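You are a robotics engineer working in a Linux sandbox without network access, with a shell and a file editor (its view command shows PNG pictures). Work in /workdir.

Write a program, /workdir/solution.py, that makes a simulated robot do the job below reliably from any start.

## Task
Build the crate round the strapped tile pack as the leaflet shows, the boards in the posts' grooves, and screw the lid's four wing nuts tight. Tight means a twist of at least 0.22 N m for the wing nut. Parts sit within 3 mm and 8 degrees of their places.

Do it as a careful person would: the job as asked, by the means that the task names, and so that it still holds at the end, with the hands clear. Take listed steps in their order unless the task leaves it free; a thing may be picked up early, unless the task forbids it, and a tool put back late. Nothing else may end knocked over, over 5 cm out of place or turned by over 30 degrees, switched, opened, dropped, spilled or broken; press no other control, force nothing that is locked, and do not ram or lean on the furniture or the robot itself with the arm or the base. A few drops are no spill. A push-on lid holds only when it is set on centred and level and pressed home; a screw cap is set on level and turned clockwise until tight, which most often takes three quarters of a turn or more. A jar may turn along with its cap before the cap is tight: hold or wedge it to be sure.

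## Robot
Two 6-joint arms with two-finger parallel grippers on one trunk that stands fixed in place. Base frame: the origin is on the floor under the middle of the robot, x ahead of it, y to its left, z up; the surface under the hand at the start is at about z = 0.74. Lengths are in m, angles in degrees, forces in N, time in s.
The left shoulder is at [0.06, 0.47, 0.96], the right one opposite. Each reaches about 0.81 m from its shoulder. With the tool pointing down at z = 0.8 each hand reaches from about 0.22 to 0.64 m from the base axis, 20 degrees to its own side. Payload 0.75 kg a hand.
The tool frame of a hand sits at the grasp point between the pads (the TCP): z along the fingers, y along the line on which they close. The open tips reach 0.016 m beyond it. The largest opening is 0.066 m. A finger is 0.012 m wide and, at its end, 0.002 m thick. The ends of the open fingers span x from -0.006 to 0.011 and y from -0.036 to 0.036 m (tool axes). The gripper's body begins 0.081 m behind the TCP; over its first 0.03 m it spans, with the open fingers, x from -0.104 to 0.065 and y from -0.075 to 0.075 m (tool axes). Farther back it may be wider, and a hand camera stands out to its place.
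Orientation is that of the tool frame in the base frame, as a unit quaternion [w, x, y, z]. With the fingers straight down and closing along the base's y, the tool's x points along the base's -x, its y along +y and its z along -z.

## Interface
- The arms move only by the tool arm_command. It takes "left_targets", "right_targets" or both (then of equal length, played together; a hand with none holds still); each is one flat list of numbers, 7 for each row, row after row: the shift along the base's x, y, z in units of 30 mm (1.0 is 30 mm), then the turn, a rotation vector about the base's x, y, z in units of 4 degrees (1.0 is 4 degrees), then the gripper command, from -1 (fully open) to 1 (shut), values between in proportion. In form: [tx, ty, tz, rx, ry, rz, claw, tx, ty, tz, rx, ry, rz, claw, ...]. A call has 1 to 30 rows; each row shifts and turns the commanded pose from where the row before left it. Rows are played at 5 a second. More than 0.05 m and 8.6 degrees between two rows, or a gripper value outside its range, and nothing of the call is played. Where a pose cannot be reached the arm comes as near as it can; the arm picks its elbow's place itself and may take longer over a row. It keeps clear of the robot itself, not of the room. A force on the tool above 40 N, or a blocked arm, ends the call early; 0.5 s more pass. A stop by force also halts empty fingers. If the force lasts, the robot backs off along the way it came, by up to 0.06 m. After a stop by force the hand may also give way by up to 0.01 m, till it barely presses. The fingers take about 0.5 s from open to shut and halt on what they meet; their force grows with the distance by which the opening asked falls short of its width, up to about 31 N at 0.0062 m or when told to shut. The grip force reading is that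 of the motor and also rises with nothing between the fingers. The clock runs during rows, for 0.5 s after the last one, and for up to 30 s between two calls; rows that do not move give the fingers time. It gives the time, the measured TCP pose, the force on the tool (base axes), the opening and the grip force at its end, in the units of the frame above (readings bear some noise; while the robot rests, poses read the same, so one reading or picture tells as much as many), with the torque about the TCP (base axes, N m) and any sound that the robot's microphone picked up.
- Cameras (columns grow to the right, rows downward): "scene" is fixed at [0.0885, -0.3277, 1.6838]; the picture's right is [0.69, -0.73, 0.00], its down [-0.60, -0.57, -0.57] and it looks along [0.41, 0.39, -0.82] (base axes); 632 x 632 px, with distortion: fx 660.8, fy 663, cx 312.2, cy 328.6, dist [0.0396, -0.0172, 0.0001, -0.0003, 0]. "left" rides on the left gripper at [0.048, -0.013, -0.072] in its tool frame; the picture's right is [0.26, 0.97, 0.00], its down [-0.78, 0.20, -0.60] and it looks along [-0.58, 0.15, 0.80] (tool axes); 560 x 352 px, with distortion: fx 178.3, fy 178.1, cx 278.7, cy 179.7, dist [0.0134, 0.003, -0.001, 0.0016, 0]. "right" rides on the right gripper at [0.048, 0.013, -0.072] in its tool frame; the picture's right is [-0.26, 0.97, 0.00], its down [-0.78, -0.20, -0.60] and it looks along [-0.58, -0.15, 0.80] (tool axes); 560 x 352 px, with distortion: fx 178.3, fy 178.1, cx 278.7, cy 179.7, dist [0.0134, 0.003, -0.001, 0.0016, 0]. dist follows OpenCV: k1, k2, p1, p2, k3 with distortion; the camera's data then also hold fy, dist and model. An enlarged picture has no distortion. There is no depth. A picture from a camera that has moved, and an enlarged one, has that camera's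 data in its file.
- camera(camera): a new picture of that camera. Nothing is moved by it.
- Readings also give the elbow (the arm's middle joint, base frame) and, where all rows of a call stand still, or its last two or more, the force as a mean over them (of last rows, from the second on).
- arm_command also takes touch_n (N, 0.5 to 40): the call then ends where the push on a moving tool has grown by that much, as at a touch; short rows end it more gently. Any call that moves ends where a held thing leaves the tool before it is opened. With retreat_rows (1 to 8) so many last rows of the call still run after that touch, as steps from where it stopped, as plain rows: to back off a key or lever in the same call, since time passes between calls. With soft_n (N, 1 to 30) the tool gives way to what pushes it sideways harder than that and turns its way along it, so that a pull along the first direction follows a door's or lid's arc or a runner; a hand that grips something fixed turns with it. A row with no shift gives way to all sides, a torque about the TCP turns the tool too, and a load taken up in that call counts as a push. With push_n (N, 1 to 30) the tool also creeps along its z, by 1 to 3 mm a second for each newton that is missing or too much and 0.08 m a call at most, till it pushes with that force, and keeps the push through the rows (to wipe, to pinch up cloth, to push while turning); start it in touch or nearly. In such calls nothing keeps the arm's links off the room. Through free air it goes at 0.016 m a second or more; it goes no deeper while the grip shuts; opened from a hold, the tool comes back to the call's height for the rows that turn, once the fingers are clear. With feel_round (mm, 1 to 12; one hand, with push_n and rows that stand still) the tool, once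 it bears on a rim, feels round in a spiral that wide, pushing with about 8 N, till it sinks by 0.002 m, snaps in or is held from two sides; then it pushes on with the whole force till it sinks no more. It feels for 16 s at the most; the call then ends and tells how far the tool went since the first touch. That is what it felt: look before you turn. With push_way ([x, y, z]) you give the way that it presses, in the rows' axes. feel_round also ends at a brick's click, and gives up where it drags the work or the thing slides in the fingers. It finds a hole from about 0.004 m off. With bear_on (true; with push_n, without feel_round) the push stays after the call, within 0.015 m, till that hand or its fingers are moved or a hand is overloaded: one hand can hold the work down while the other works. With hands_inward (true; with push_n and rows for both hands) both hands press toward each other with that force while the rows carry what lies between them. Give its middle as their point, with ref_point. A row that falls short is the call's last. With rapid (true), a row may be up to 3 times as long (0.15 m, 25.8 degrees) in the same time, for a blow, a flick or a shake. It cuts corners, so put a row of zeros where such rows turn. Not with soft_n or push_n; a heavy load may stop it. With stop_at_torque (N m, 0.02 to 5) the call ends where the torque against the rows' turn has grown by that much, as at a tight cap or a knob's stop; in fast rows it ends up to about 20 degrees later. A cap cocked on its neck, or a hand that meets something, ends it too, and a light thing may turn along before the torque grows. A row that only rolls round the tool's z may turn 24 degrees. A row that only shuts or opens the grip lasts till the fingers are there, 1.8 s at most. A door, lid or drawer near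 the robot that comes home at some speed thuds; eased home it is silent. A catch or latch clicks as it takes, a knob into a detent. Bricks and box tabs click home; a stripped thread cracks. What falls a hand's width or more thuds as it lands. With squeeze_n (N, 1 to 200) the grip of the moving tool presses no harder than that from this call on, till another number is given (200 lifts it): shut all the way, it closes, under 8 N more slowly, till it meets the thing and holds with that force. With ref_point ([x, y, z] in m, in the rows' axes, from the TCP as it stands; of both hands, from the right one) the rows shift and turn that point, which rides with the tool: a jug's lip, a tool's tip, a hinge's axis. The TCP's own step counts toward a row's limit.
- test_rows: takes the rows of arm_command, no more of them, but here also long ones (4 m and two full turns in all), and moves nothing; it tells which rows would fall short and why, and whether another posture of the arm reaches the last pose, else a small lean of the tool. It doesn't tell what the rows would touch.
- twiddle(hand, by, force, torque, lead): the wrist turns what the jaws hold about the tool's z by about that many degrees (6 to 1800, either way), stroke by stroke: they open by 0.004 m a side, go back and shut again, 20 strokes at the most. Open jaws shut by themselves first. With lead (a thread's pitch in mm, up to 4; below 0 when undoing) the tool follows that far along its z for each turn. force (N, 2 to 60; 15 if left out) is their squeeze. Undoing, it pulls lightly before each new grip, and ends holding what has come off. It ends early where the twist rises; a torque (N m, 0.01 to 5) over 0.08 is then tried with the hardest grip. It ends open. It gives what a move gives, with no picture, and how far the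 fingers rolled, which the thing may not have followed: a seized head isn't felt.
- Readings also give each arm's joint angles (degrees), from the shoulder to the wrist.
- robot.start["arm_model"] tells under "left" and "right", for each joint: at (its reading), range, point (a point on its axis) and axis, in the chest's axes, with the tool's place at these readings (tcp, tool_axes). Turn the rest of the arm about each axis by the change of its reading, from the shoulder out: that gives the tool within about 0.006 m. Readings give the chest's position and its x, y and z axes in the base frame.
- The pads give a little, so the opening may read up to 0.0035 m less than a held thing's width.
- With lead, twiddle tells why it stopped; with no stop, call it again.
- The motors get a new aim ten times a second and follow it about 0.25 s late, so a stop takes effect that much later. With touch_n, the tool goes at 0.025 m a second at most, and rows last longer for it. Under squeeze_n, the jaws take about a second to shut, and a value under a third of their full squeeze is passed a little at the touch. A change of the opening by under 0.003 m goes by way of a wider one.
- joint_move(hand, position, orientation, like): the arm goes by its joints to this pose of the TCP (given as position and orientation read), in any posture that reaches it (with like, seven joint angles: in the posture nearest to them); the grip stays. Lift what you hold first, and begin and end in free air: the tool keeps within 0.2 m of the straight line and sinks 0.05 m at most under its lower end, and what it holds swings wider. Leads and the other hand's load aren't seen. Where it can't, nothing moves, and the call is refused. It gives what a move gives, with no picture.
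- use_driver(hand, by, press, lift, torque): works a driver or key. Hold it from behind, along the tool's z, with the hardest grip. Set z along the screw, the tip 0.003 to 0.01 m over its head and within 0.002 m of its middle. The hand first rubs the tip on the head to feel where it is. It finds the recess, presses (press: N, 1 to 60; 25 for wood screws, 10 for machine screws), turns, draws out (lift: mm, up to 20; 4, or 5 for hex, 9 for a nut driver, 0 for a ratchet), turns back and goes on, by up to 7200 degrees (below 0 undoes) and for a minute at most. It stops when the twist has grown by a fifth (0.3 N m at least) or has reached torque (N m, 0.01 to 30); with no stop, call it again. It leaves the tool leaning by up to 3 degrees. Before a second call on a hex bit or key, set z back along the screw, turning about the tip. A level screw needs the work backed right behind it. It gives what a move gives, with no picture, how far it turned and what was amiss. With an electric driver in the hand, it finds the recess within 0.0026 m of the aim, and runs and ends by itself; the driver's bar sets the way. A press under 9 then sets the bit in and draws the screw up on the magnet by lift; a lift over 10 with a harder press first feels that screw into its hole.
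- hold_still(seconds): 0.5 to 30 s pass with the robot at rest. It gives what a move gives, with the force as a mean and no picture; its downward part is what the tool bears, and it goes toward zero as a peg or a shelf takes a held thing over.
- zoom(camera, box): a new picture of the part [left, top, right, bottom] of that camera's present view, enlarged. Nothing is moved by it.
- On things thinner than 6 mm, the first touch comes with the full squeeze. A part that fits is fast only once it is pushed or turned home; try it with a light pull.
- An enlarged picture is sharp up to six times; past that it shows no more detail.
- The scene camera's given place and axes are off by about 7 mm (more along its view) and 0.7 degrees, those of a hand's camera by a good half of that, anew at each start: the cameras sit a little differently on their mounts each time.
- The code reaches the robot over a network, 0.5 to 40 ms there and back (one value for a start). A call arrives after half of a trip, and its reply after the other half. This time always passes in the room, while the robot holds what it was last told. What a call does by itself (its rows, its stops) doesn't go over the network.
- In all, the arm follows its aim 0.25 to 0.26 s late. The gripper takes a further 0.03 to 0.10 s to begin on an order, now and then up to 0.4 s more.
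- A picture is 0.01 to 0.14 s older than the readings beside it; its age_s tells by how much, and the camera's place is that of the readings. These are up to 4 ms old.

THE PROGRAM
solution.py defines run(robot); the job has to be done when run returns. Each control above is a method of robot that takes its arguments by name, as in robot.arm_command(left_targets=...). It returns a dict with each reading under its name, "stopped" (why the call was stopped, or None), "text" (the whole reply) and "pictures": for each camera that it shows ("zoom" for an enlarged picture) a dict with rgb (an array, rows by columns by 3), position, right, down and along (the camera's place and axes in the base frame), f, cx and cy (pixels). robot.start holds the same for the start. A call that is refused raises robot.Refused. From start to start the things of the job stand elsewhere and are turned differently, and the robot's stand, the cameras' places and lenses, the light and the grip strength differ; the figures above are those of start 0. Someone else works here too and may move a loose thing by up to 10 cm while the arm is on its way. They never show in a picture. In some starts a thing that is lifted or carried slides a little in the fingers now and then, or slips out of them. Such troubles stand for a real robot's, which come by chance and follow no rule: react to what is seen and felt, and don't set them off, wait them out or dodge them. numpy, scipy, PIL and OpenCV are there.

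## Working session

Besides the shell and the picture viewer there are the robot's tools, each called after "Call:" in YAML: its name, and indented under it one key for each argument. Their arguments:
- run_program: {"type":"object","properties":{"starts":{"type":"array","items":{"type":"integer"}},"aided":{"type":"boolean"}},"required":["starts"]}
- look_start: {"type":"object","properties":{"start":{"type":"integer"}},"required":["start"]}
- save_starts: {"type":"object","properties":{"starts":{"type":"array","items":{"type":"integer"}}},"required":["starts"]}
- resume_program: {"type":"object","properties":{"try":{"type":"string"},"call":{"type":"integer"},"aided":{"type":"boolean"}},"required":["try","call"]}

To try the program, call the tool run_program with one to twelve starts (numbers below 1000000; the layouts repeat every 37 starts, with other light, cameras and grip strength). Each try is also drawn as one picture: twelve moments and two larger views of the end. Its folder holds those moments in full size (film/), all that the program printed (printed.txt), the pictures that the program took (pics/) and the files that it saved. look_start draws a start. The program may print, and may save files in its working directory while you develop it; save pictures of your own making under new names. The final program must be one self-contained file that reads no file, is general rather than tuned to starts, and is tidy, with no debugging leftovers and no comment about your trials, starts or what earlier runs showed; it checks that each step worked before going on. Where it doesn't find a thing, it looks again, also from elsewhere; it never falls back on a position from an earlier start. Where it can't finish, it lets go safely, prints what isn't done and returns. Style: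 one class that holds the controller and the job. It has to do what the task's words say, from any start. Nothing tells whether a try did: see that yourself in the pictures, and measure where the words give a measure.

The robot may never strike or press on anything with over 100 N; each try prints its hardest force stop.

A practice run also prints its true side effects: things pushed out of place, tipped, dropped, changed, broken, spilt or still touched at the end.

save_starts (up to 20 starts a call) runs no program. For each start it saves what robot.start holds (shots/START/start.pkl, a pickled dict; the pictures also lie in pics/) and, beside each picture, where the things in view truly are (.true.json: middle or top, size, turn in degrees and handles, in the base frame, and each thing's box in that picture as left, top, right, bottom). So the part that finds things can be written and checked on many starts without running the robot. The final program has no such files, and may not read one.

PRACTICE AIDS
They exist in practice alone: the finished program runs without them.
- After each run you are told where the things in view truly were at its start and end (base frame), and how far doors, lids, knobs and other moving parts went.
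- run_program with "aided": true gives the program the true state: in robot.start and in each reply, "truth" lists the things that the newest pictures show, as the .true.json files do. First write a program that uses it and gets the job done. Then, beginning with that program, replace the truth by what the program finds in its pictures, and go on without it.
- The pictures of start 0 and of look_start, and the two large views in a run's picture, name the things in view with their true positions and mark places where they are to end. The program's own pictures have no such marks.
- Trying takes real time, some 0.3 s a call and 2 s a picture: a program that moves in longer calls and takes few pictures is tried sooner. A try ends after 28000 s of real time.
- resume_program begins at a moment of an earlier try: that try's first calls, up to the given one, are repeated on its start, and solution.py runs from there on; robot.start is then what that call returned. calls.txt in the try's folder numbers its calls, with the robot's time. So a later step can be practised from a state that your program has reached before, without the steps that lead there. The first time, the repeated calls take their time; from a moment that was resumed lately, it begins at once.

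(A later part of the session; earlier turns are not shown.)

```bash
cd /workdir; cat > dev/kin.py <<'E'
import numpy as np
from scipy.spatial.transform import Rotation as Ro
def rot(v): return Ro.from_rotvec(v).as_matrix()
def rx(a): c,s=np.cos(a),np.sin(a); return np.array([[1,0,0],[0,c,-s],[0,s,c]])
def ry(a): c,s=np.cos(a),np.sin(a); return np.array([[c,0,s],[0,1,0],[-s,0,c]])
def rz(a): c,s=np.cos(a),np.sin(a); return np.array([[c,-s,0],[s,c,0],[0,0,1]])
def pose(p=(0,0,0),R=np.eye(3)):
    T=np.eye(4); T[:3,:3]=R; T[:3,3]=p; return T
def inv(T): return pose(-T[:3,:3].T@T[:3,3],T[:3,:3].T)
def rv(R): return Ro.from_matrix(R).as_rotvec()
D=np.radians
SH={'left':np.array([0.06,0.47,0.96]),'right':np.array([0.06,-0.47,0.96])}
SG={'left':np.array([-1,1,1,-1,1,-1]),'right':np.array([1,1,1,1,1,1])}
L1,L2,L3,A0=0.30585,0.3,0.1997,np.arctan2(0.05955,0.3)
def fk(h,q,full=False):
    # q in canonical signs
    R1=rz(q[0]); el=SH[h]+R1@ry(q[1]+A0)@[0,0,L1]
    R3=R1@ry(q[1]+q[2]); w=el+R3@[0,0,L2]
    R4=R3@rz(q[3]); R5=R4@ry(q[4]); R=R5@rz(q[5])
    p=w+R@[0,0,L3]
    if not full: return pose(p,R)
    ax=np.array([[0,0,1],R1[:,1],R1[:,1],R3[:,2],R4[:,1],R[:,2]]); pt=np.array([SH[h],SH[h],el,w,w,w])
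    J=np.vstack([np.cross(ax,p-pt).T,ax.T])
    return pose(p,R),J,el,w
def ik(h,T):
    w=T[:3,3]-L3*T[:3,2]-SH[h]
    q0=np.arctan2(w[1],w[0]); r=np.hypot(w[0],w[1]); d=np.hypot(r,w[2])
    if d>=L1+L2-1e-4: return None
    a=np.arccos((L1*L1+d*d-L2*L2)/(2*L1*d)); b=np.arccos((L2*L2+d*d-L1*L1)/(2*L2*d))
    th=np.arctan2(r,w[2]); q1=th-a-A0; q2=th+b-q1
    M=(rz(q0)@ry(q1+q2)).T@T[:3,:3]
    return np.array([q0,q1,q2,np.arctan2(M[1,2],M[0,2]),np.arccos(np.clip(M[2,2],-1,1)),np.arctan2(M[2,1],-M[2,0])])
def read_pose(r,h):
    w,x,y,z=r[h+'_orientation']; return pose(r[h+'_position'],Ro.from_quat([x,y,z,w]).as_matrix())
def read_q(r,h): return D(np.delete(r[h+'_joint angles'],2))*SG[h]
def tool(p,yaw=0,tilt=0,side=0):
    return pose(p,rz(D(yaw))@rx(D(side))@ry(np.pi-D(tilt)))
class Arms:
    def __init__(s,robot):
        s.robot=robot; s.r=robot.start; s.cmd={h:read_pose(s.r,h) for h in SH}; s.claw={h:-1 for h in SH}; s.log=[]
    def rows(s,h,Ts,claw=None,**k):
        if claw is not None: s.claw[h]=claw
        for i in range(0,len(Ts),30):
            rows=[]
            for T in Ts[i:i+30]:
                C=s.cmd[h]
                rows+=list((T[:3,3]-C[:3,3])/0.03)+list(np.degrees(rv(T[:3,:3]@C[:3,:3].T))/4)+[s.claw[h]]
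                s.cmd[h]=T
            r=s.robot.arm_command(**{h+'_targets':[float(v) for v in rows]},**k); s.r={**s.r,**r}
            s.log.append((h,Ts[i:i+30],{k:v for k,v in r.items() if k!='pictures'}))
            if r['stopped']: print('STOP',r['stopped']); break
        return r
    def line(s,h,T,step=0.035,ang=8,claw=None,hold=0,**k):
        C=s.cmd[h]; v=rv(T[:3,:3]@C[:3,:3].T); d=T[:3,3]-C[:3,3]
        n=int(max(1,np.ceil(np.linalg.norm(d)/step),np.ceil(np.degrees(np.linalg.norm(v))/ang)))
        return s.rows(h,[pose(C[:3,3]+d*t,rot(v*t)@C[:3,:3]) for t in np.arange(1,n+1)/n]+[T]*hold,claw,**k)
E
python3 - <<'E'
import sys,pickle; sys.path.insert(0,'/workdir/dev')
from kin import *
np.set_printoptions(precision=2,suppress=True)
E=[]
for s in range(37):
    st=pickle.load(open(f'/workdir/shots/{s}/start.pkl','rb'))
    for h in SH:
        m=st['arm_model'][h]
        q=D(np.delete(m['at'],2))*SG[h]; T=fk(h,q); T2=read_pose(st,h)
        E.append(np.r_[(T[:3,3]-np.array(m['tcp'])-[0,0,.96])*1000,np.degrees(rv(T[:3,:3]@T2[:3,:3].T)),np.degrees(ik(h,T2)-q)])
E=np.array(E); print(E[::2].mean(0),E[::2].std(0),E[1::2].mean(0),E[1::2].std(0),sep='\n')
E
cat > solution.py <<'E'
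import sys,pickle,time; sys.path.insert(0,'/workdir/dev')
from kin import *
def run(robot):
    A=Arms(robot); rng=np.random.default_rng(0); out=[]
    B=[t for t in robot.start['truth'] if t['name']=='crate base'][0]; c=np.array(B['centre'])
    home={'left':tool([0.25,0.60,1.1],20),'right':tool([0.25,-0.60,1.1],-20)}
    for h in SH: A.line(h,tool(A.cmd[h][:3,3]*[1,1,0]+[0,0,1.1])); A.line(h,home[h])
    p=robot.camera(camera='scene')['pictures']['scene']
    def sz(P,rad):
        d=np.array(P)-p['position']; z=d@p['along']; u=p['cx']+p['f']*d@p['right']/z; v=p['cy']+p['f']*d@p['down']/z; w=p['f']*rad/z
        u=np.clip(u,w,632-w); v=np.clip(v,w,632-w)
        return robot.zoom(camera='scene',box=[u-w,v-w,u+w,v+w])['pictures']['zoom']
    sc={'full':p}
    for i,t in enumerate(robot.start['truth']):
        if 'board' in t['name'] and i%4: continue
        sc[i]=sz(t['centre'],0.14 if 'crate' in t['name'] else 0.08)
    for h in SH:
        n=0
        while n<16:
            az=np.degrees(np.arctan2(*(c-SH[h])[1::-1]))
            yaw=az+rng.uniform(-70,70); tilt=rng.uniform(-5,45); side=rng.uniform(-12,12)
            T=tool([0,0,0],yaw,tilt,side)
            look=T[:3,:3]@[-0.28,0,0.96]
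            cam=c*[1,1,0]+[0,0,0.78]-look*rng.uniform(0.25,0.36)+rng.normal(0,0.015,3)
            T[:3,3]=cam-T[:3,:3]@[0.048,0,-0.072]
            q=ik(h,T)
            if q is None or T[2,3]<0.94 or q[2]<D(25) or not D(25)<q[4]<D(120) or abs(q[3])>D(70): continue
            n+=1
            A.line(h,T,hold=2)
            pic=robot.zoom(camera=h,box=[100,0,460,225] if h=='right' else [70,0,430,225])['pictures']['zoom']
            out.append((h,T,{k:v for k,v in A.r.items() if k not in('pictures',)},pic))
            if n in(3,9): sc[h+str(n)]=sz(T[:3,3]-0.04*T[:3,2],0.09)
        A.line(h,tool(A.cmd[h][:3,3]*[0.8,1,0]+[0,0.1*np.sign(SH[h][1]),1.1])); A.line(h,home[h])
    pickle.dump((sc,out,A.log,robot.start),open('data.pkl','wb'))
E
```

```text
[-0.08 -0.01  0.04  0.02  0.05 -0.04 -0.   -0.02  0.03  0.02 -0.07 -0.04]
[0.03 0.03 0.03 0.04 0.05 0.04 0.03 0.04 0.06 0.04 0.05 0.05]
[-0.08  0.    0.05 -0.01  0.05  0.05  0.   -0.03  0.05 -0.03 -0.06  0.05]
[0.03 0.04 0.04 0.05 0.05 0.04 0.03 0.05 0.07 0.05 0.07 0.05]
```

Call:
run_program:
  starts: [8,13]
  aided: true

```text
start 8: the program ran to its end; ended at 105 s after 87 calls; force stops 0; side effects: none; picture: runs/005_start8/film.png
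truly, at the start (base frame, m): crate base middle [0.4, 0.048, 0.815], turned 176.0 degrees; strapped tile pack middle [0.423, 0.412, 0.79], turned 28.0 degrees; grooved post middle [0.27, 0.51, 0.792], turned -73.0 degrees; grooved post middle [0.353, 0.282, 0.792], turned -101.0 degrees; grooved post middle [0.591, 0.091, 0.792], turned -68.0 degrees; grooved post middle [0.559, 0.397, 0.792], turned 172.0 degrees; long side board middle [0.486, 0.269, 0.774], turned -109.0 degrees; long side board middle [0.523, 0.256, 0.774], turned -109.0 degrees; long side board middle [0.561, 0.243, 0.774], turned -109.0 degrees; long side board middle [0.599, 0.23, 0.774], turned -109.0 degrees; short side board middle [0.311, -0.256, 0.774], turned 10.0 degrees; short side board middle [0.304, -0.217, 0.774], turned 10.0 degrees; short side board middle [0.297, -0.178, 0.774], turned 10.0 degrees; short side board middle [0.29, -0.138, 0.774], turned 10.0 degrees; crate lid middle [0.458, -0.175, 0.756], turned -93.0 degrees; wing nut middle [0.381, -0.353, 0.75], turned -72.0 degrees
truly, at the end (base frame, m): crate base middle [0.4, 0.048, 0.815], turned 176.0 degrees; strapped tile pack middle [0.423, 0.412, 0.79], turned 28.0 degrees; grooved post middle [0.27, 0.51, 0.792], turned -73.0 degrees; grooved post middle [0.353, 0.282, 0.792], turned -101.0 degrees; grooved post middle [0.591, 0.091, 0.792], turned -68.0 degrees; grooved post middle [0.559, 0.397, 0.792], turned 172.0 degrees; long side board middle [0.486, 0.269, 0.774], turned -109.0 degrees; long side board middle [0.523, 0.256, 0.774], turned -109.0 degrees; long side board middle [0.561, 0.243, 0.774], turned -109.0 degrees; long side board middle [0.599, 0.23, 0.774], turned -109.0 degrees; short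 side board middle [0.311, -0.256, 0.774], turned 10.0 degrees; short side board middle [0.304, -0.217, 0.774], turned 10.0 degrees; short side board middle [0.297, -0.178, 0.774], turned 10.0 degrees; short side board middle [0.29, -0.138, 0.774], turned 10.0 degrees; crate lid middle [0.458, -0.175, 0.756], turned -93.0 degrees; wing nut middle [0.381, -0.353, 0.75], turned -72.0 degrees

start 13: the program ran to its end; ended at 105 s after 87 calls; force stops 0; side effects: none; picture: runs/005_start13/film.png
truly, at the start (base frame, m): crate base middle [0.329, 0.063, 0.815], turned -2.0 degrees; strapped tile pack middle [0.473, 0.458, 0.79], turned 27.0 degrees; grooved post middle [0.271, 0.513, 0.792], turned 171.0 degrees; grooved post middle [0.544, 0.117, 0.792], turned -75.0 degrees; grooved post middle [0.603, 0.518, 0.792], turned -11.0 degrees; grooved post middle [0.337, 0.328, 0.792], turned 61.0 degrees; long side board middle [0.416, 0.316, 0.774], turned -89.0 degrees; long side board middle [0.456, 0.317, 0.774], turned -89.0 degrees; long side board middle [0.496, 0.318, 0.774], turned -89.0 degrees; long side board middle [0.536, 0.319, 0.774], turned -89.0 degrees; short side board middle [0.291, -0.231, 0.774], turned 4.0 degrees; short side board middle [0.288, -0.191, 0.774], turned 4.0 degrees; short side board middle [0.286, -0.151, 0.774], turned 4.0 degrees; short side board middle [0.283, -0.111, 0.774], turned 4.0 degrees; crate lid middle [0.482, -0.165, 0.756], turned -95.0 degrees; wing nut middle [0.602, -0.218, 0.75], turned -70.0 degrees
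truly, at the end (base frame, m): crate base middle [0.329, 0.063, 0.815], turned -2.0 degrees; strapped tile pack middle [0.473, 0.458, 0.79], turned 27.0 degrees; grooved post middle [0.271, 0.513, 0.792], turned 171.0 degrees; grooved post middle [0.544, 0.117, 0.792], turned -75.0 degrees; grooved post middle [0.603, 0.518, 0.792], turned -11.0 degrees; grooved post middle [0.337, 0.328, 0.792], turned 61.0 degrees; long side board middle [0.416, 0.316, 0.774], turned -89.0 degrees; long side board middle [0.456, 0.317, 0.774], turned -89.0 degrees; long side board middle [0.496, 0.318, 0.774], turned -89.0 degrees; long side board middle [0.536, 0.319, 0.774], turned -89.0 degrees; short side board middle [0.291, -0.231, 0.774], turned 4.0 degrees; short side board middle [0.288, -0.191, 0.774], turned 4.0 degrees; short side board middle [0.286, -0.151, 0.774], turned 4.0 degrees; short side board middle [0.283, -0.111, 0.774], turned 4.0 degrees; crate lid middle [0.482, -0.165, 0.756], turned -95.0 degrees; wing nut middle [0.602, -0.218, 0.75], turned -70.0 degrees
```

```bash
cd /workdir; ls -l --time-style=full-iso runs/005_start8/{solution.py,data.pkl} runs/005_start13/{solution.py,data.pkl}; cat runs/005_start8/printed.txt; ls runs/005_start8/pics | grep png | tr '\n' ' '; python3 - <<'E'
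import pickle,numpy as np
from PIL import Image
sc,out,log,st=pickle.load(open('/workdir/runs/005_start8/data.pkl','rb'))
ims=[o[3]['rgb'] for o in out]
Image.fromarray(np.vstack([np.hstack(ims[i:i+3]) for i in (0,3,16,19)])).save('/workdir/dev/a.png')
print(sc.keys())
ims=[sc[k]['rgb'] for k in ['full',0,'left3','left9','right3','right9']]
Image.fromarray(np.vstack([np.hstack(ims[i:i+3]) for i in (0,3)])).save('/workdir/dev/b.png')
E
```

```text
-rw-r--r-- 1 agent agent 39440650 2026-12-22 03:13:27.521111233 +0000 runs/005_start13/data.pkl
-rw-r--r-- 1 agent agent     1960 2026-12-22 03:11:42.344725290 +0000 runs/005_start13/solution.py
-rw-r--r-- 1 agent agent 39440615 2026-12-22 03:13:24.437111120 +0000 runs/005_start8/data.pkl
-rw-r--r-- 1 agent agent     1960 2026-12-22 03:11:37.814838370 +0000 runs/005_start8/solution.py
000_left.png 000_right.png 000_scene.png 006_scene.png 007_zoom.png 008_zoom.png 009_zoom.png 010_zoom.png 011_zoom.png 012_zoom.png 013_zoom.png 014_zoom.png 015_zoom.png 016_zoom.png 018_zoom.png 021_zoom.png 023_zoom.png 024_zoom.png 026_zoom.png 029_zoom.png 031_zoom.png 033_zoom.png 036_zoom.png 038_zoom.png 039_zoom.png 041_zoom.png 044_zoom.png 046_zoom.png 049_zoom.png 051_zoom.png 053_zoom.png 056_zoom.png 061_zoom.png 064_zoom.png 066_zoom.png 067_zoom.png 070_zoom.png 072_zoom.png 075_zoom.png 077_zoom.png 079_zoom.png 082_zoom.png 083_zoom.png 085_zoom.png 088_zoom.png 090_zoom.png 093_zoom.png 095_zoom.png 097_zoom.png 099_zoom.png dict_keys(['full', 0, 1, 2, 3, 4, 5, 8, 12, 14, 15, 'left3', 'left9', 'right3', 'right9'])
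```

View /workdir/dev/a.png

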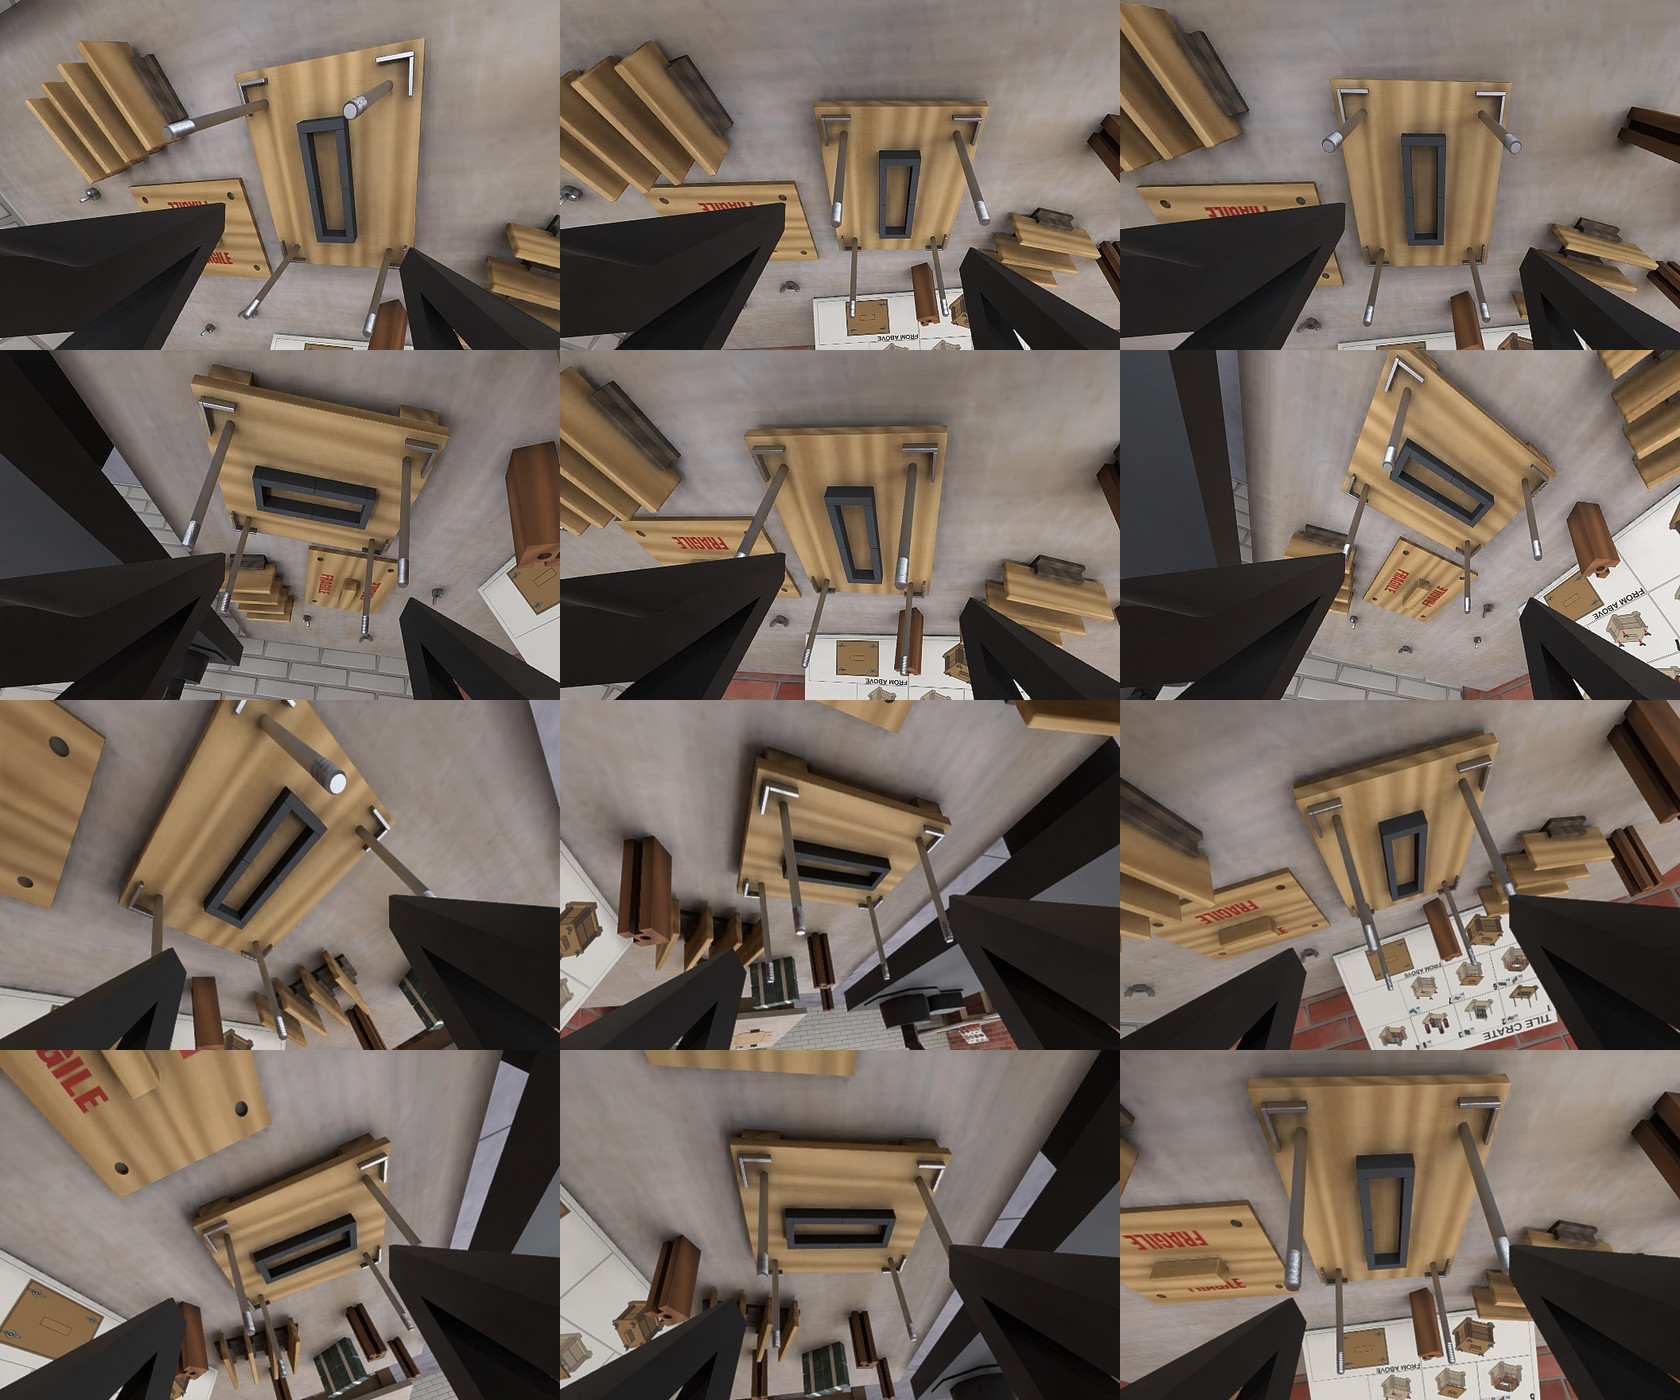

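View /workdir/dev/b.png

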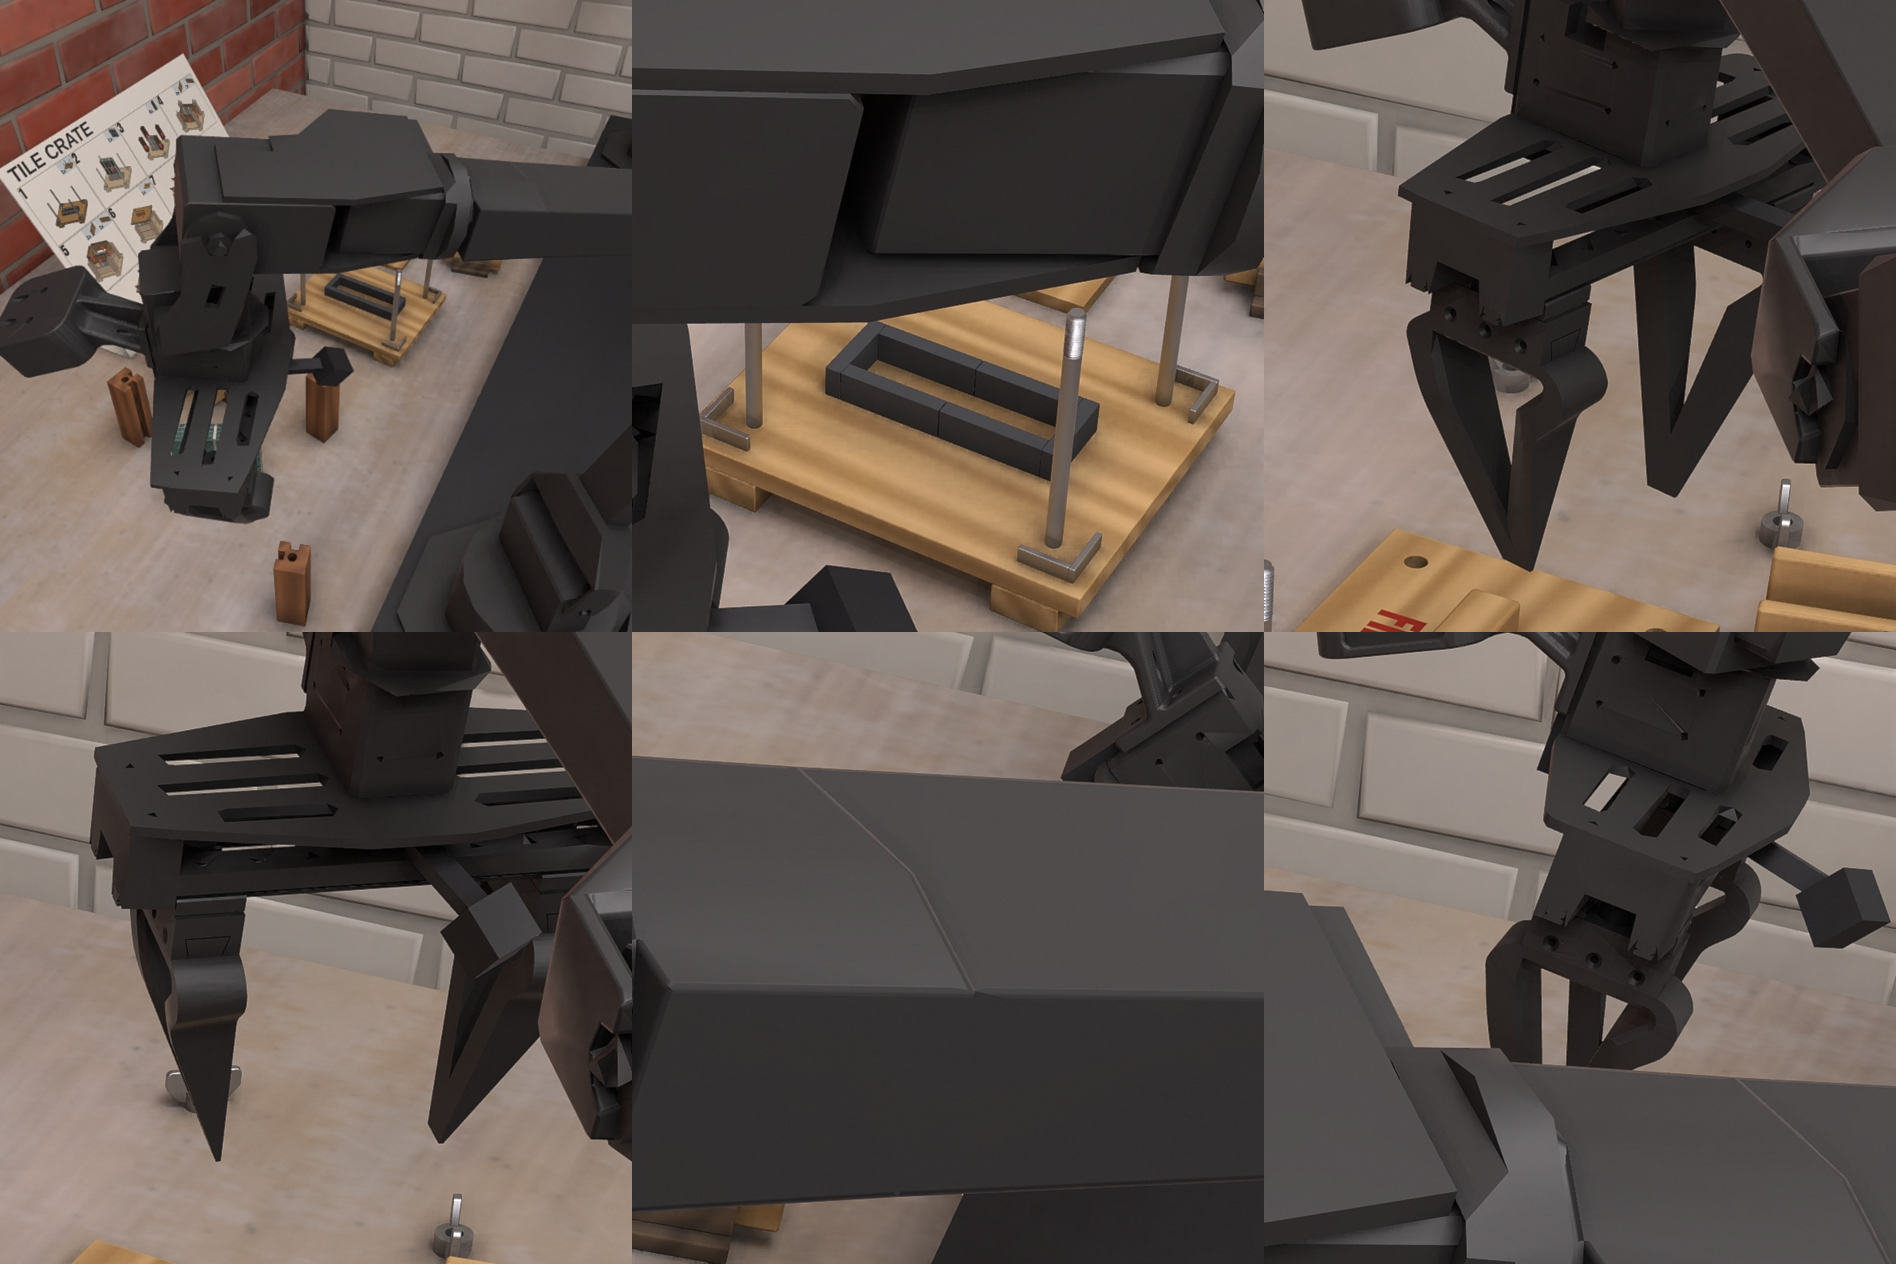

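```bash
cd /workdir; cat > dev/vis.py <<'E'
import numpy as np, cv2
from types import SimpleNamespace as NS
from kin import *
def prep(p):
    rgb=p['rgb']
    lab=cv2.cvtColor(rgb.astype(np.float32)/255,cv2.COLOR_RGB2Lab)
    sm=cv2.GaussianBlur(lab,(0,0),0.6)
    g=np.dstack([cv2.Sobel(sm,-1,1,0,scale=1/8),cv2.Sobel(sm,-1,0,1,scale=1/8)])
    C=pose(p['position'],Ro.from_matrix(np.array([p['right'],p['down'],p['along']]).T).as_matrix())
    return NS(rgb=rgb,lab=lab,gx=np.ascontiguousarray(g[...,:3]),gy=np.ascontiguousarray(g[...,3:]),C=C,f=p['f'],c=np.array([p['cx'],p['cy']]),size=np.array(rgb.shape[1::-1]))
def app(T,P): return P@T[:3,:3].T+T[:3,3]
def proj(v,P): return v.c+v.f*P[...,:2]/P[...,2:]
class Shape:
    def __init__(s): s.seg=[]; s.box=[]; s.cyl=[]; s.ring=[]; s.tag=[]
    def line(s,a,b,tag=''): s.seg.append(np.r_[a,b]); s.tag.append(tag)
    def prism(s,poly,z0,z1,tag='',bottom=True):
        for a,b in zip(poly,poly[1:]+poly[:1]):
            s.line([*a,z1],[*b,z1],tag+'t'); s.line([*a,z0],[*a,z1],tag+'v')
            if bottom: s.line([*a,z0],[*b,z0],tag+'b')
    def solid(s,x0,x1,y0,y1,z0,z1): s.box.append([min(x0,x1),min(y0,y1),z0,max(x0,x1),max(y0,y1),z1])
    def block(s,x0,x1,y0,y1,z0,z1,tag='',bottom=True):
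        s.prism([(x0,y0),(x1,y0),(x1,y1),(x0,y1)],z0,z1,tag,bottom); s.solid(x0,x1,y0,y1,z0,z1)
    def circle(s,x,y,z,r,tag='',n=16):
        a=np.arange(n)*2*np.pi/n
        for t in a:
            p=np.array([x+r*np.cos(t),y+r*np.sin(t),z]); d=np.array([-np.sin(t),np.cos(t),0])*1e-4
            s.line(p-d,p+d,tag)
def samples(sh,eye,counts=None,step=0.003):
    seg=list(sh.seg); tags=list(sh.tag)
    for x,y,z0,z1,r in sh.cyl:
        d=eye[:2]-[x,y]; L=np.hypot(*d); a=np.arctan2(d[1],d[0]); b=np.arccos(min(r/L,1))
        for t in(a-b,a+b):
            p=[x+r*np.cos(t),y+r*np.sin(t)]; seg.append(np.r_[p,z0,p,z1]); tags.append('rod')
    seg=np.array(seg); d=seg[:,3:]-seg[:,:3]; L=np.linalg.norm(d,axis=1)
    if counts is None: counts=np.maximum(1,np.round(L/step)).astype(int)
    i=np.repeat(np.arange(len(seg)),counts); t=np.concatenate([(np.arange(n)+.5)/n for n in counts])
    return seg[i,:3]+d[i]*t[:,None],(d/L[:,None])[i],counts,np.array(tags)[i]
def hidden(P,eye,box,shrink=1.5e-4):
    b=np.array(box); d=P-eye; d[np.abs(d)<1e-9]=1e-9
    t0=(b[None,:,:3]+shrink-eye)/d[:,None]; t1=(b[None,:,3:]-shrink-eye)/d[:,None]
    lo=np.minimum(t0,t1).max(2); hi=np.maximum(t0,t1).min(2)
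    return ((lo<hi)&(lo<1)&(hi>0)).any(1)
def visible(v,sh,M,step=0.003):
    eye=inv(M)[:3,3]
    P,Tn,counts,tags=samples(sh,eye,step=step)
    Pc=app(M,P); ok=Pc[:,2]>0.01
    uv=proj(v,Pc); d=proj(v,app(M,P+Tn*1e-4))-uv; L=np.linalg.norm(d,axis=1)+1e-12
    ok&=(uv>2).all(1)&(uv<v.size-3).all(1)&(L>0.15*1e-4*v.f/Pc[:,2])
    ok[ok]&=~hidden(P[ok],eye,sh.box)
    if hasattr(v,'mask'): ok[ok]&=~v.mask[uv[ok,1].astype(int),uv[ok,0].astype(int)]
    n=np.c_[-d[:,1],d[:,0]]/L[:,None]
    return ok,Pc,uv,n,counts,tags
def peaks(v,uv,n,R):
    s=np.arange(-R-1,R+2)
    pts=(uv[:,None]+n[:,None]*s[None,:,None]).astype(np.float32)
    gx=cv2.remap(v.gx,pts,None,cv2.INTER_LINEAR); gy=cv2.remap(v.gy,pts,None,cv2.INTER_LINEAR)
    gn=np.linalg.norm(gx*n[:,0,None,None]+gy*n[:,1,None,None],axis=2); gt=np.linalg.norm(gy*n[:,0,None,None]-gx*n[:,1,None,None],axis=2)
    a,b,c=gn[:,:-2],gn[:,1:-1],gn[:,2:]
    pk=(b>=a)&(b>c)
    off=s[1:-1]+np.where(pk,0.5*(a-c)/np.minimum(a-2*b+c,-1e-6),0)
    g=np.maximum(b-1.5*gt[:,1:-1],0)*pk
    return off,g*g/(g*g+2.0**2)
def fit(views,sh,M,ranges=(12,6,3,2),prior=None,step=0.003,out=False):
    M=M.copy(); M0=M.copy(); ctr=np.array(sh.box).reshape(-1,3); ctr=(ctr.min(0)+ctr.max(0))/2
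    for R in ranges:
        c=app(M,ctr); Js=[];offs=[];ss=[];info=[]
        for v in views:
            ok,Pc,uv,n,counts,tags=visible(v,sh,M,step)
            if not ok.any(): continue
            Pc,uv,n=Pc[ok],uv[ok],n[ok]
            off,s=peaks(v,uv,n,R)
            a=np.c_[n,-(n*Pc[:,:2]).sum(1)/Pc[:,2]]*v.f/Pc[:,2:]
            Js.append(np.c_[a,np.cross(Pc-c,a)]); offs.append(off); ss.append(s); info.append((ok,uv,n,counts,tags[ok]))
        if not Js: return M,0
        J=np.vstack(Js); off=np.vstack(offs); s=np.vstack(ss); x=np.zeros(6)
        sig=np.array([0.02]*3+[0.1]*3) if prior is None else prior
        x0=np.r_[app(M0,ctr)-c,rv(M0[:3,:3]@M[:3,:3].T)]
        for sg in np.geomspace(R*0.6,max(0.5,R*0.15),6):
            r=off-(J@x)[:,None]; w=s*np.exp(-r*r/(2*sg*sg))
            tot=w.sum(1); tgt=(w*off).sum(1)/(tot+1e-9); W=tot/(tot+0.3)/(sg*sg)/4
            H=J.T@(J*W[:,None])+np.diag(1/sig**2); x=np.linalg.solve(H,J.T@(W*tgt)+x0/sig**2)
        Rr=rot(x[3:]); M=pose(c+x[:3]-Rr@c,Rr)@M
    r=off-(J@x)[:,None]; w=s*np.exp(-r*r/(2*0.8**2)); score=w.max(1).mean()
    if out: return M,score,info,off,s,J@x,H
    return M,score
def shift_search(v,sh,M,rad,top=3,step=0.004,blur=2.0):
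    ok,Pc,uv,n,_,_=visible(v,sh,M,step); uv,n=uv[ok],n[ok]
    if not hasattr(v,'E'):
        E=[]
        for k in range(8):
            a=k*np.pi/8; c,s=np.float32(np.cos(a)),np.float32(np.sin(a))
            g=np.maximum(np.linalg.norm(v.gx*c+v.gy*s,axis=2)-1.5*np.linalg.norm(v.gy*c-v.gx*s,axis=2),0)
            e=g*g/(g*g+9); e=cv2.GaussianBlur(cv2.dilate(e,np.ones((3,3))),(0,0),blur); E.append(e-cv2.blur(e,(31,31))*0.7)
        v.E=np.array(E)
    k=np.round(np.arctan2(n[:,1],n[:,0])/(np.pi/8)).astype(int)%8
    E=np.pad(v.E,((0,0),(rad,rad),(rad,rad))); S=np.zeros((2*rad+1,)*2,np.float32)
    for (u,w),kk in zip(np.round(uv).astype(int),k): S+=E[kk,w:w+2*rad+1,u:u+2*rad+1]
    S/=len(k); res=[]
    ys,xs=np.nonzero(S==cv2.dilate(S,np.ones((9,9))))
    c=uv.mean(0)
    for i in np.argsort(-S[ys,xs])[:top]:
        a=np.r_[(c-v.c)/v.f,1]; b=np.r_[(c+[xs[i]-rad,ys[i]-rad]-v.c)/v.f,1]; a/=np.linalg.norm(a); b/=np.linalg.norm(b)
        res.append(pose(R=rot(np.cross(a,b)))@M)
    return res
def draw(v,sh,M,scale=2,img=None,step=0.002,col=(0,255,0)):
    im=cv2.resize(v.rgb,None,fx=scale,fy=scale,interpolation=cv2.INTER_CUBIC) if img is None else img
    ok,Pc,uv,n,_,_=visible(v,sh,M,step)
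    for u in uv[ok]: cv2.circle(im,tuple(np.round((u+.5)*scale-.5).astype(int)),0 if scale<2 else 1,col,-1)
    return im
def save(name,ims,n):
    from PIL import Image
    h=max(i.shape[0] for i in ims); w=max(i.shape[1] for i in ims)
    o=np.zeros((h*((len(ims)+n-1)//n),w*n,3),np.uint8)
    for k,i in enumerate(ims): o[h*(k//n):h*(k//n)+i.shape[0],w*(k%n):w*(k%n)+i.shape[1]]=i
    Image.fromarray(o).save(name)
BASE=dict(X=100,Y=80,z0=10,z1=22,rx=75,ry=55,rr=4,rz=151,fx=59,fy=21.5,gx=51,gy=13.5,fz=37,bi=15.5,bt=3,bl=10,bz=30,s0=70,s1=98,sy=78)
def base_shape(g):
    g=NS(**{k:v/1000 for k,v in g.items()}); s=Shape()
    s.block(-g.X,g.X,-g.Y,g.Y,g.z0,g.z1,'deck')
    s.prism([(-g.fx,-g.fy),(g.fx,-g.fy),(g.fx,g.fy),(-g.fx,g.fy)],g.z1,g.fz,'foam')
    s.prism([(-g.gx,-g.gy),(g.gx,-g.gy),(g.gx,g.gy),(-g.gx,g.gy)],g.z1,g.fz,'in')
    for a in(-1,1):
        s.solid(-g.fx,g.fx,a*g.gy,a*g.fy,g.z1-.001,g.fz); s.solid(a*g.gx,a*g.fx,-g.fy,g.fy,g.z1-.001,g.fz)
        s.block(a*g.s0,a*g.s1,-g.sy,g.sy,0,g.z0,'skid')
        for b in(-1,1):
            s.cyl.append((a*g.rx,b*g.ry,g.z1,g.rz-0.002,g.rr)); s.circle(a*g.rx,b*g.ry,g.rz,g.rr*0.8,'tip',8)
            q=g.rr*.7; s.solid(a*g.rx-q,a*g.rx+q,b*g.ry-q,b*g.ry+q,g.z1,g.rz-.002)
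            i,o,l=g.bi,g.bi+g.bt,-g.bl
            s.prism([(a*(g.rx+x),b*(g.ry+y)) for x,y in[(l,i),(i,i),(i,l),(o,l),(o,o),(l,o)]],g.z1,g.bz,'br')
            s.solid(a*(g.rx+l),a*(g.rx+o),b*(g.ry+i),b*(g.ry+o),g.z1-.001,g.bz); s.solid(a*(g.rx+i),a*(g.rx+o),b*(g.ry+l),b*(g.ry+o),g.z1-.001,g.bz)
    return s
def tpose(t,z=None): return pose([*t['centre'][:2],t['foot_top_z'][0] if z is None else z],rz(D(t['yaw'])))
def finger_mask(v):
    m=(cv2.GaussianBlur(v.lab,(0,0),1.5)[...,0]<14).astype(np.uint8)
    m=cv2.morphologyEx(m,cv2.MORPH_OPEN,np.ones((15,15)))
    v.mask=cv2.dilate(m,np.ones((9,9)))>0
E
cat > dev/t1.py <<'E'
import pickle,sys,time
from vis import *
np.set_printoptions(precision=2,suppress=True,linewidth=200)
sh=base_shape(BASE); res=[]
for run in ('005_start8','005_start13'):
  sc,out,log,st=pickle.load(open(f'/workdir/runs/{run}/data.pkl','rb'))
  B=tpose(st['truth'][0]); ims=[]
  for h,T,r,p in out:
    t=time.time()
    v=prep(p); finger_mask(v); M0=inv(v.C)@B
    c=[fit([v],sh,M,(16,10,6,3,2)) for M in shift_search(v,sh,M0,50)]
    M,s=max(c,key=lambda x:x[1]); Ct=B@inv(M)
    print(h,np.array([x[1] for x in c]),(Ct[:3,3]-v.C[:3,3])*1000,np.degrees(rv(Ct[:3,:3]@v.C[:3,:3].T)),'%.2f'%(time.time()-t))
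    ims.append(draw(v,sh,M)); res.append((run,h,T,r,p,M,s))
  save('a.png',[ims[i] for i in (0,3,5,17)],2)
pickle.dump(res,open('fits.pkl','wb'))
E
cd dev; python3 t1.py
```

```text
left [0.65 0.26 0.18] [-1.22  6.21 -0.32] [-4.41  3.23  3.81] 0.46
left [0.65 0.65 0.18] [-3.44  5.98 -4.35] [-2.23  4.77  3.02] 0.28
left [0.62 0.62 0.34] [-0.48  6.79  0.02] [-3.54  4.31  2.18] 0.28
left [0.6  0.19 0.23] [ 1.92  6.01 -3.02] [-4.8   1.95  4.48] 0.30
left [0.63 0.15 0.13] [-4.14  6.31 -5.23] [-2.67  4.36  4.37] 0.27
left [0.66 0.16 0.18] [-2.99  6.63 -6.6 ] [-4.81  3.25  3.17] 0.26
left [0.65 0.13 0.13] [-2.97  4.86 -0.67] [-4.25  3.59  2.56] 0.25
left [0.64 0.2  0.18] [-2.86  6.33 -6.37] [-1.69  4.86  4.  ] 0.25
left [0.66 0.13 0.21] [-0.16  6.54 -1.64] [-3.46  4.5   2.1 ] 0.26
left [0.63 0.63 0.11] [-2.68  6.13 -3.42] [-3.08  4.41  3.58] 0.26
left [0.58 0.17 0.13] [ 0.54  6.89 -5.64] [-4.48  3.26  2.79] 0.28
left [0.63 0.63 0.18] [-0.61  5.85  2.61] [-3.74  4.08  2.03] 0.27
left [0.62 0.62 0.22] [0.27 6.04 2.81] [-4.06  3.6   3.  ] 0.25
left [0.67 0.38 0.14] [-1.29  7.9   0.69] [-4.04  3.78  1.79] 0.26
left [0.64 0.2  0.2 ] [-2.49  4.34 -2.18] [-4.79  2.81  3.96] 0.29
left [0.58 0.21 0.22] [ 3.44  8.86 -3.19] [-5.17  1.97  2.55] 0.28
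right [0.5  0.58 0.25] [  2.91   8.72 -16.06] [ 1.56 -0.21 -1.64] 0.26
right [0.63 0.28 0.25] [ -5.92  11.33 -13.22] [-0.07  0.21 -1.98] 0.25
right [0.59 0.24 0.18] [  6.46   3.42 -10.77] [ 2.34  0.5  -0.21] 0.27
right [0.63 0.63 0.17] [ -0.27  11.12 -15.61] [ 0.58 -0.16 -1.96] 0.36
right [0.64 0.2  0.21] [ -2.91  10.9  -15.08] [ 0.6  -0.11 -2.  ] 0.42
right [0.59 0.34 0.13] [  6.97   4.5  -12.54] [ 2.16  0.01 -0.74] 0.27
right [0.65 0.65 0.27] [  4.17   3.22 -15.94] [ 1.32 -0.46 -1.64] 0.25
right [0.61 0.23 0.18] [  0.88  10.16 -16.55] [ 0.82 -0.36 -1.96] 0.27
right [0.59 0.13 0.23] [  5.58   4.95 -14.09] [ 1.57 -0.12 -1.44] 0.24
right [0.41 0.6  0.28] [  2.74   9.48 -15.81] [ 1.75 -0.21 -1.32] 0.23
right [0.58 0.58 0.58] [  5.82   3.53 -13.78] [ 1.61 -0.16 -1.42] 0.27
right [0.62 0.21 0.62] [ -3.43  11.49 -13.97] [ 0.44 -0.11 -2.  ] 0.30
right [0.63 0.63 0.13] [  1.77   9.89 -16.13] [ 1.52 -0.22 -1.75] 0.34
right [0.61 0.61 0.2 ] [  2.24  11.44 -14.74] [ 0.84 -0.12 -1.88] 0.28
right [0.53 0.62 0.62] [  2.25   9.03 -17.1 ] [ 1.38 -0.37 -1.67] 0.28
right [0.58 0.2  0.17] [  5.28   7.38 -14.26] [ 1.95 -0.06 -1.22] 0.28
left [0.6  0.28 0.15] [ 0.88  0.4  -2.59] [-1.82  1.42  0.82] 0.28
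left [0.59 0.35 0.25] [ 1.73  0.39 -2.51] [-0.41  2.25  0.69] 0.26
left [0.58 0.38 0.18] [ 2.79  0.39 -0.97] [-1.23  2.4   0.41] 0.27
left [0.55 0.28 0.23] [-0.84  0.97 -4.06] [-2.04  0.72  1.09] 0.25
left [0.61 0.12 0.17] [-0.31  0.47 -4.77] [-0.55  1.75  1.16] 0.27
left [0.6  0.17 0.19] [-2.23  0.93 -5.85] [-1.68  1.46  0.53] 0.25
left [0.6  0.15 0.15] [-1.2   1.32 -3.82] [-1.82  1.57  0.32] 0.28
left [0.64 0.22 0.17] [ 1.45  0.79 -3.58] [0.12 1.99 1.15] 0.27
left [0.62 0.13 0.17] [ 1.31  0.48 -2.26] [-1.17  2.33  0.25] 0.27
left [0.63 0.15 0.14] [ 3.71  2.4  -0.58] [-1.6   1.93 -0.13] 0.25
left [0.58 0.43 0.23] [ 1.18  0.22 -2.83] [-0.72  2.15  1.01] 0.25
left [0.54 0.21 0.23] [-0.89  1.47 -4.73] [-1.72  1.64  0.49] 0.26
left [0.59 0.2  0.18] [ 2.81  1.25 -0.87] [-1.51  2.    0.24] 0.24
left [0.59 0.58 0.18] [ 2.63  0.78 -1.3 ] [-1.74  1.74  0.7 ] 0.26
left [0.61 0.22 0.17] [ 1.85  0.97 -1.53] [-1.61  1.88  0.23] 0.27
left [0.61 0.24 0.21] [-1.24  0.26 -4.5 ] [-2.1   1.04  0.85] 0.27
right [0.58 0.22 0.48] [-2.89 10.21 -4.94] [ 3.57 -2.03 -1.77] 0.26
right [0.6  0.4  0.26] [-6.22  7.08 -5.08] [ 1.35 -0.38 -3.28] 0.27
right [0.63 0.17 0.63] [-7.55  0.37 -5.04] [-1.77  0.75 -3.46] 0.29
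right [0.53 0.14 0.16] [-7.62  7.86 -4.02] [ 4.19 -0.15 -0.87] 0.28
right [0.6  0.26 0.21] [-6.98  4.47 -5.32] [-0.24  0.08 -3.57] 0.28
right [0.64 0.21 0.64] [-8.19  1.88 -5.47] [-0.18  0.14 -3.68] 0.28
right [0.62 0.33 0.27] [-4.28  9.85 -2.95] [ 3.55 -0.6  -1.9 ] 0.28
right [0.61 0.39 0.27] [ 1.25 10.04 -3.89] [ 1.34 -1.2  -3.57] 0.27
right [0.63 0.19 0.21] [-6.05  7.19 -5.4 ] [ 0.29 -0.42 -3.72] 0.27
right [0.61 0.62 0.12] [-1.15 10.41 -2.58] [ 2.11 -0.79 -3.41] 0.29
right [0.62 0.17 0.62] [-8.48  6.42 -6.11] [ 2.25 -0.35 -2.81] 0.28
right [0.57 0.53 0.57] [ 0.19  8.94 -2.39] [ 2.18 -0.86 -2.93] 0.28
right [0.63 0.19 0.15] [-8.04  1.35 -5.14] [-0.37  0.34 -3.47] 0.28
right [0.63 0.19 0.17] [-7.1   5.9  -6.02] [ 1.43 -0.16 -3.34] 0.30
right [0.63 0.63 0.12] [-6.94 10.38 -5.79] [ 2.15 -1.16 -3.41] 0.28
right [0.62 0.18 0.14] [-6.16  7.04 -4.46] [ 0.39  0.07 -3.44] 0.27
```

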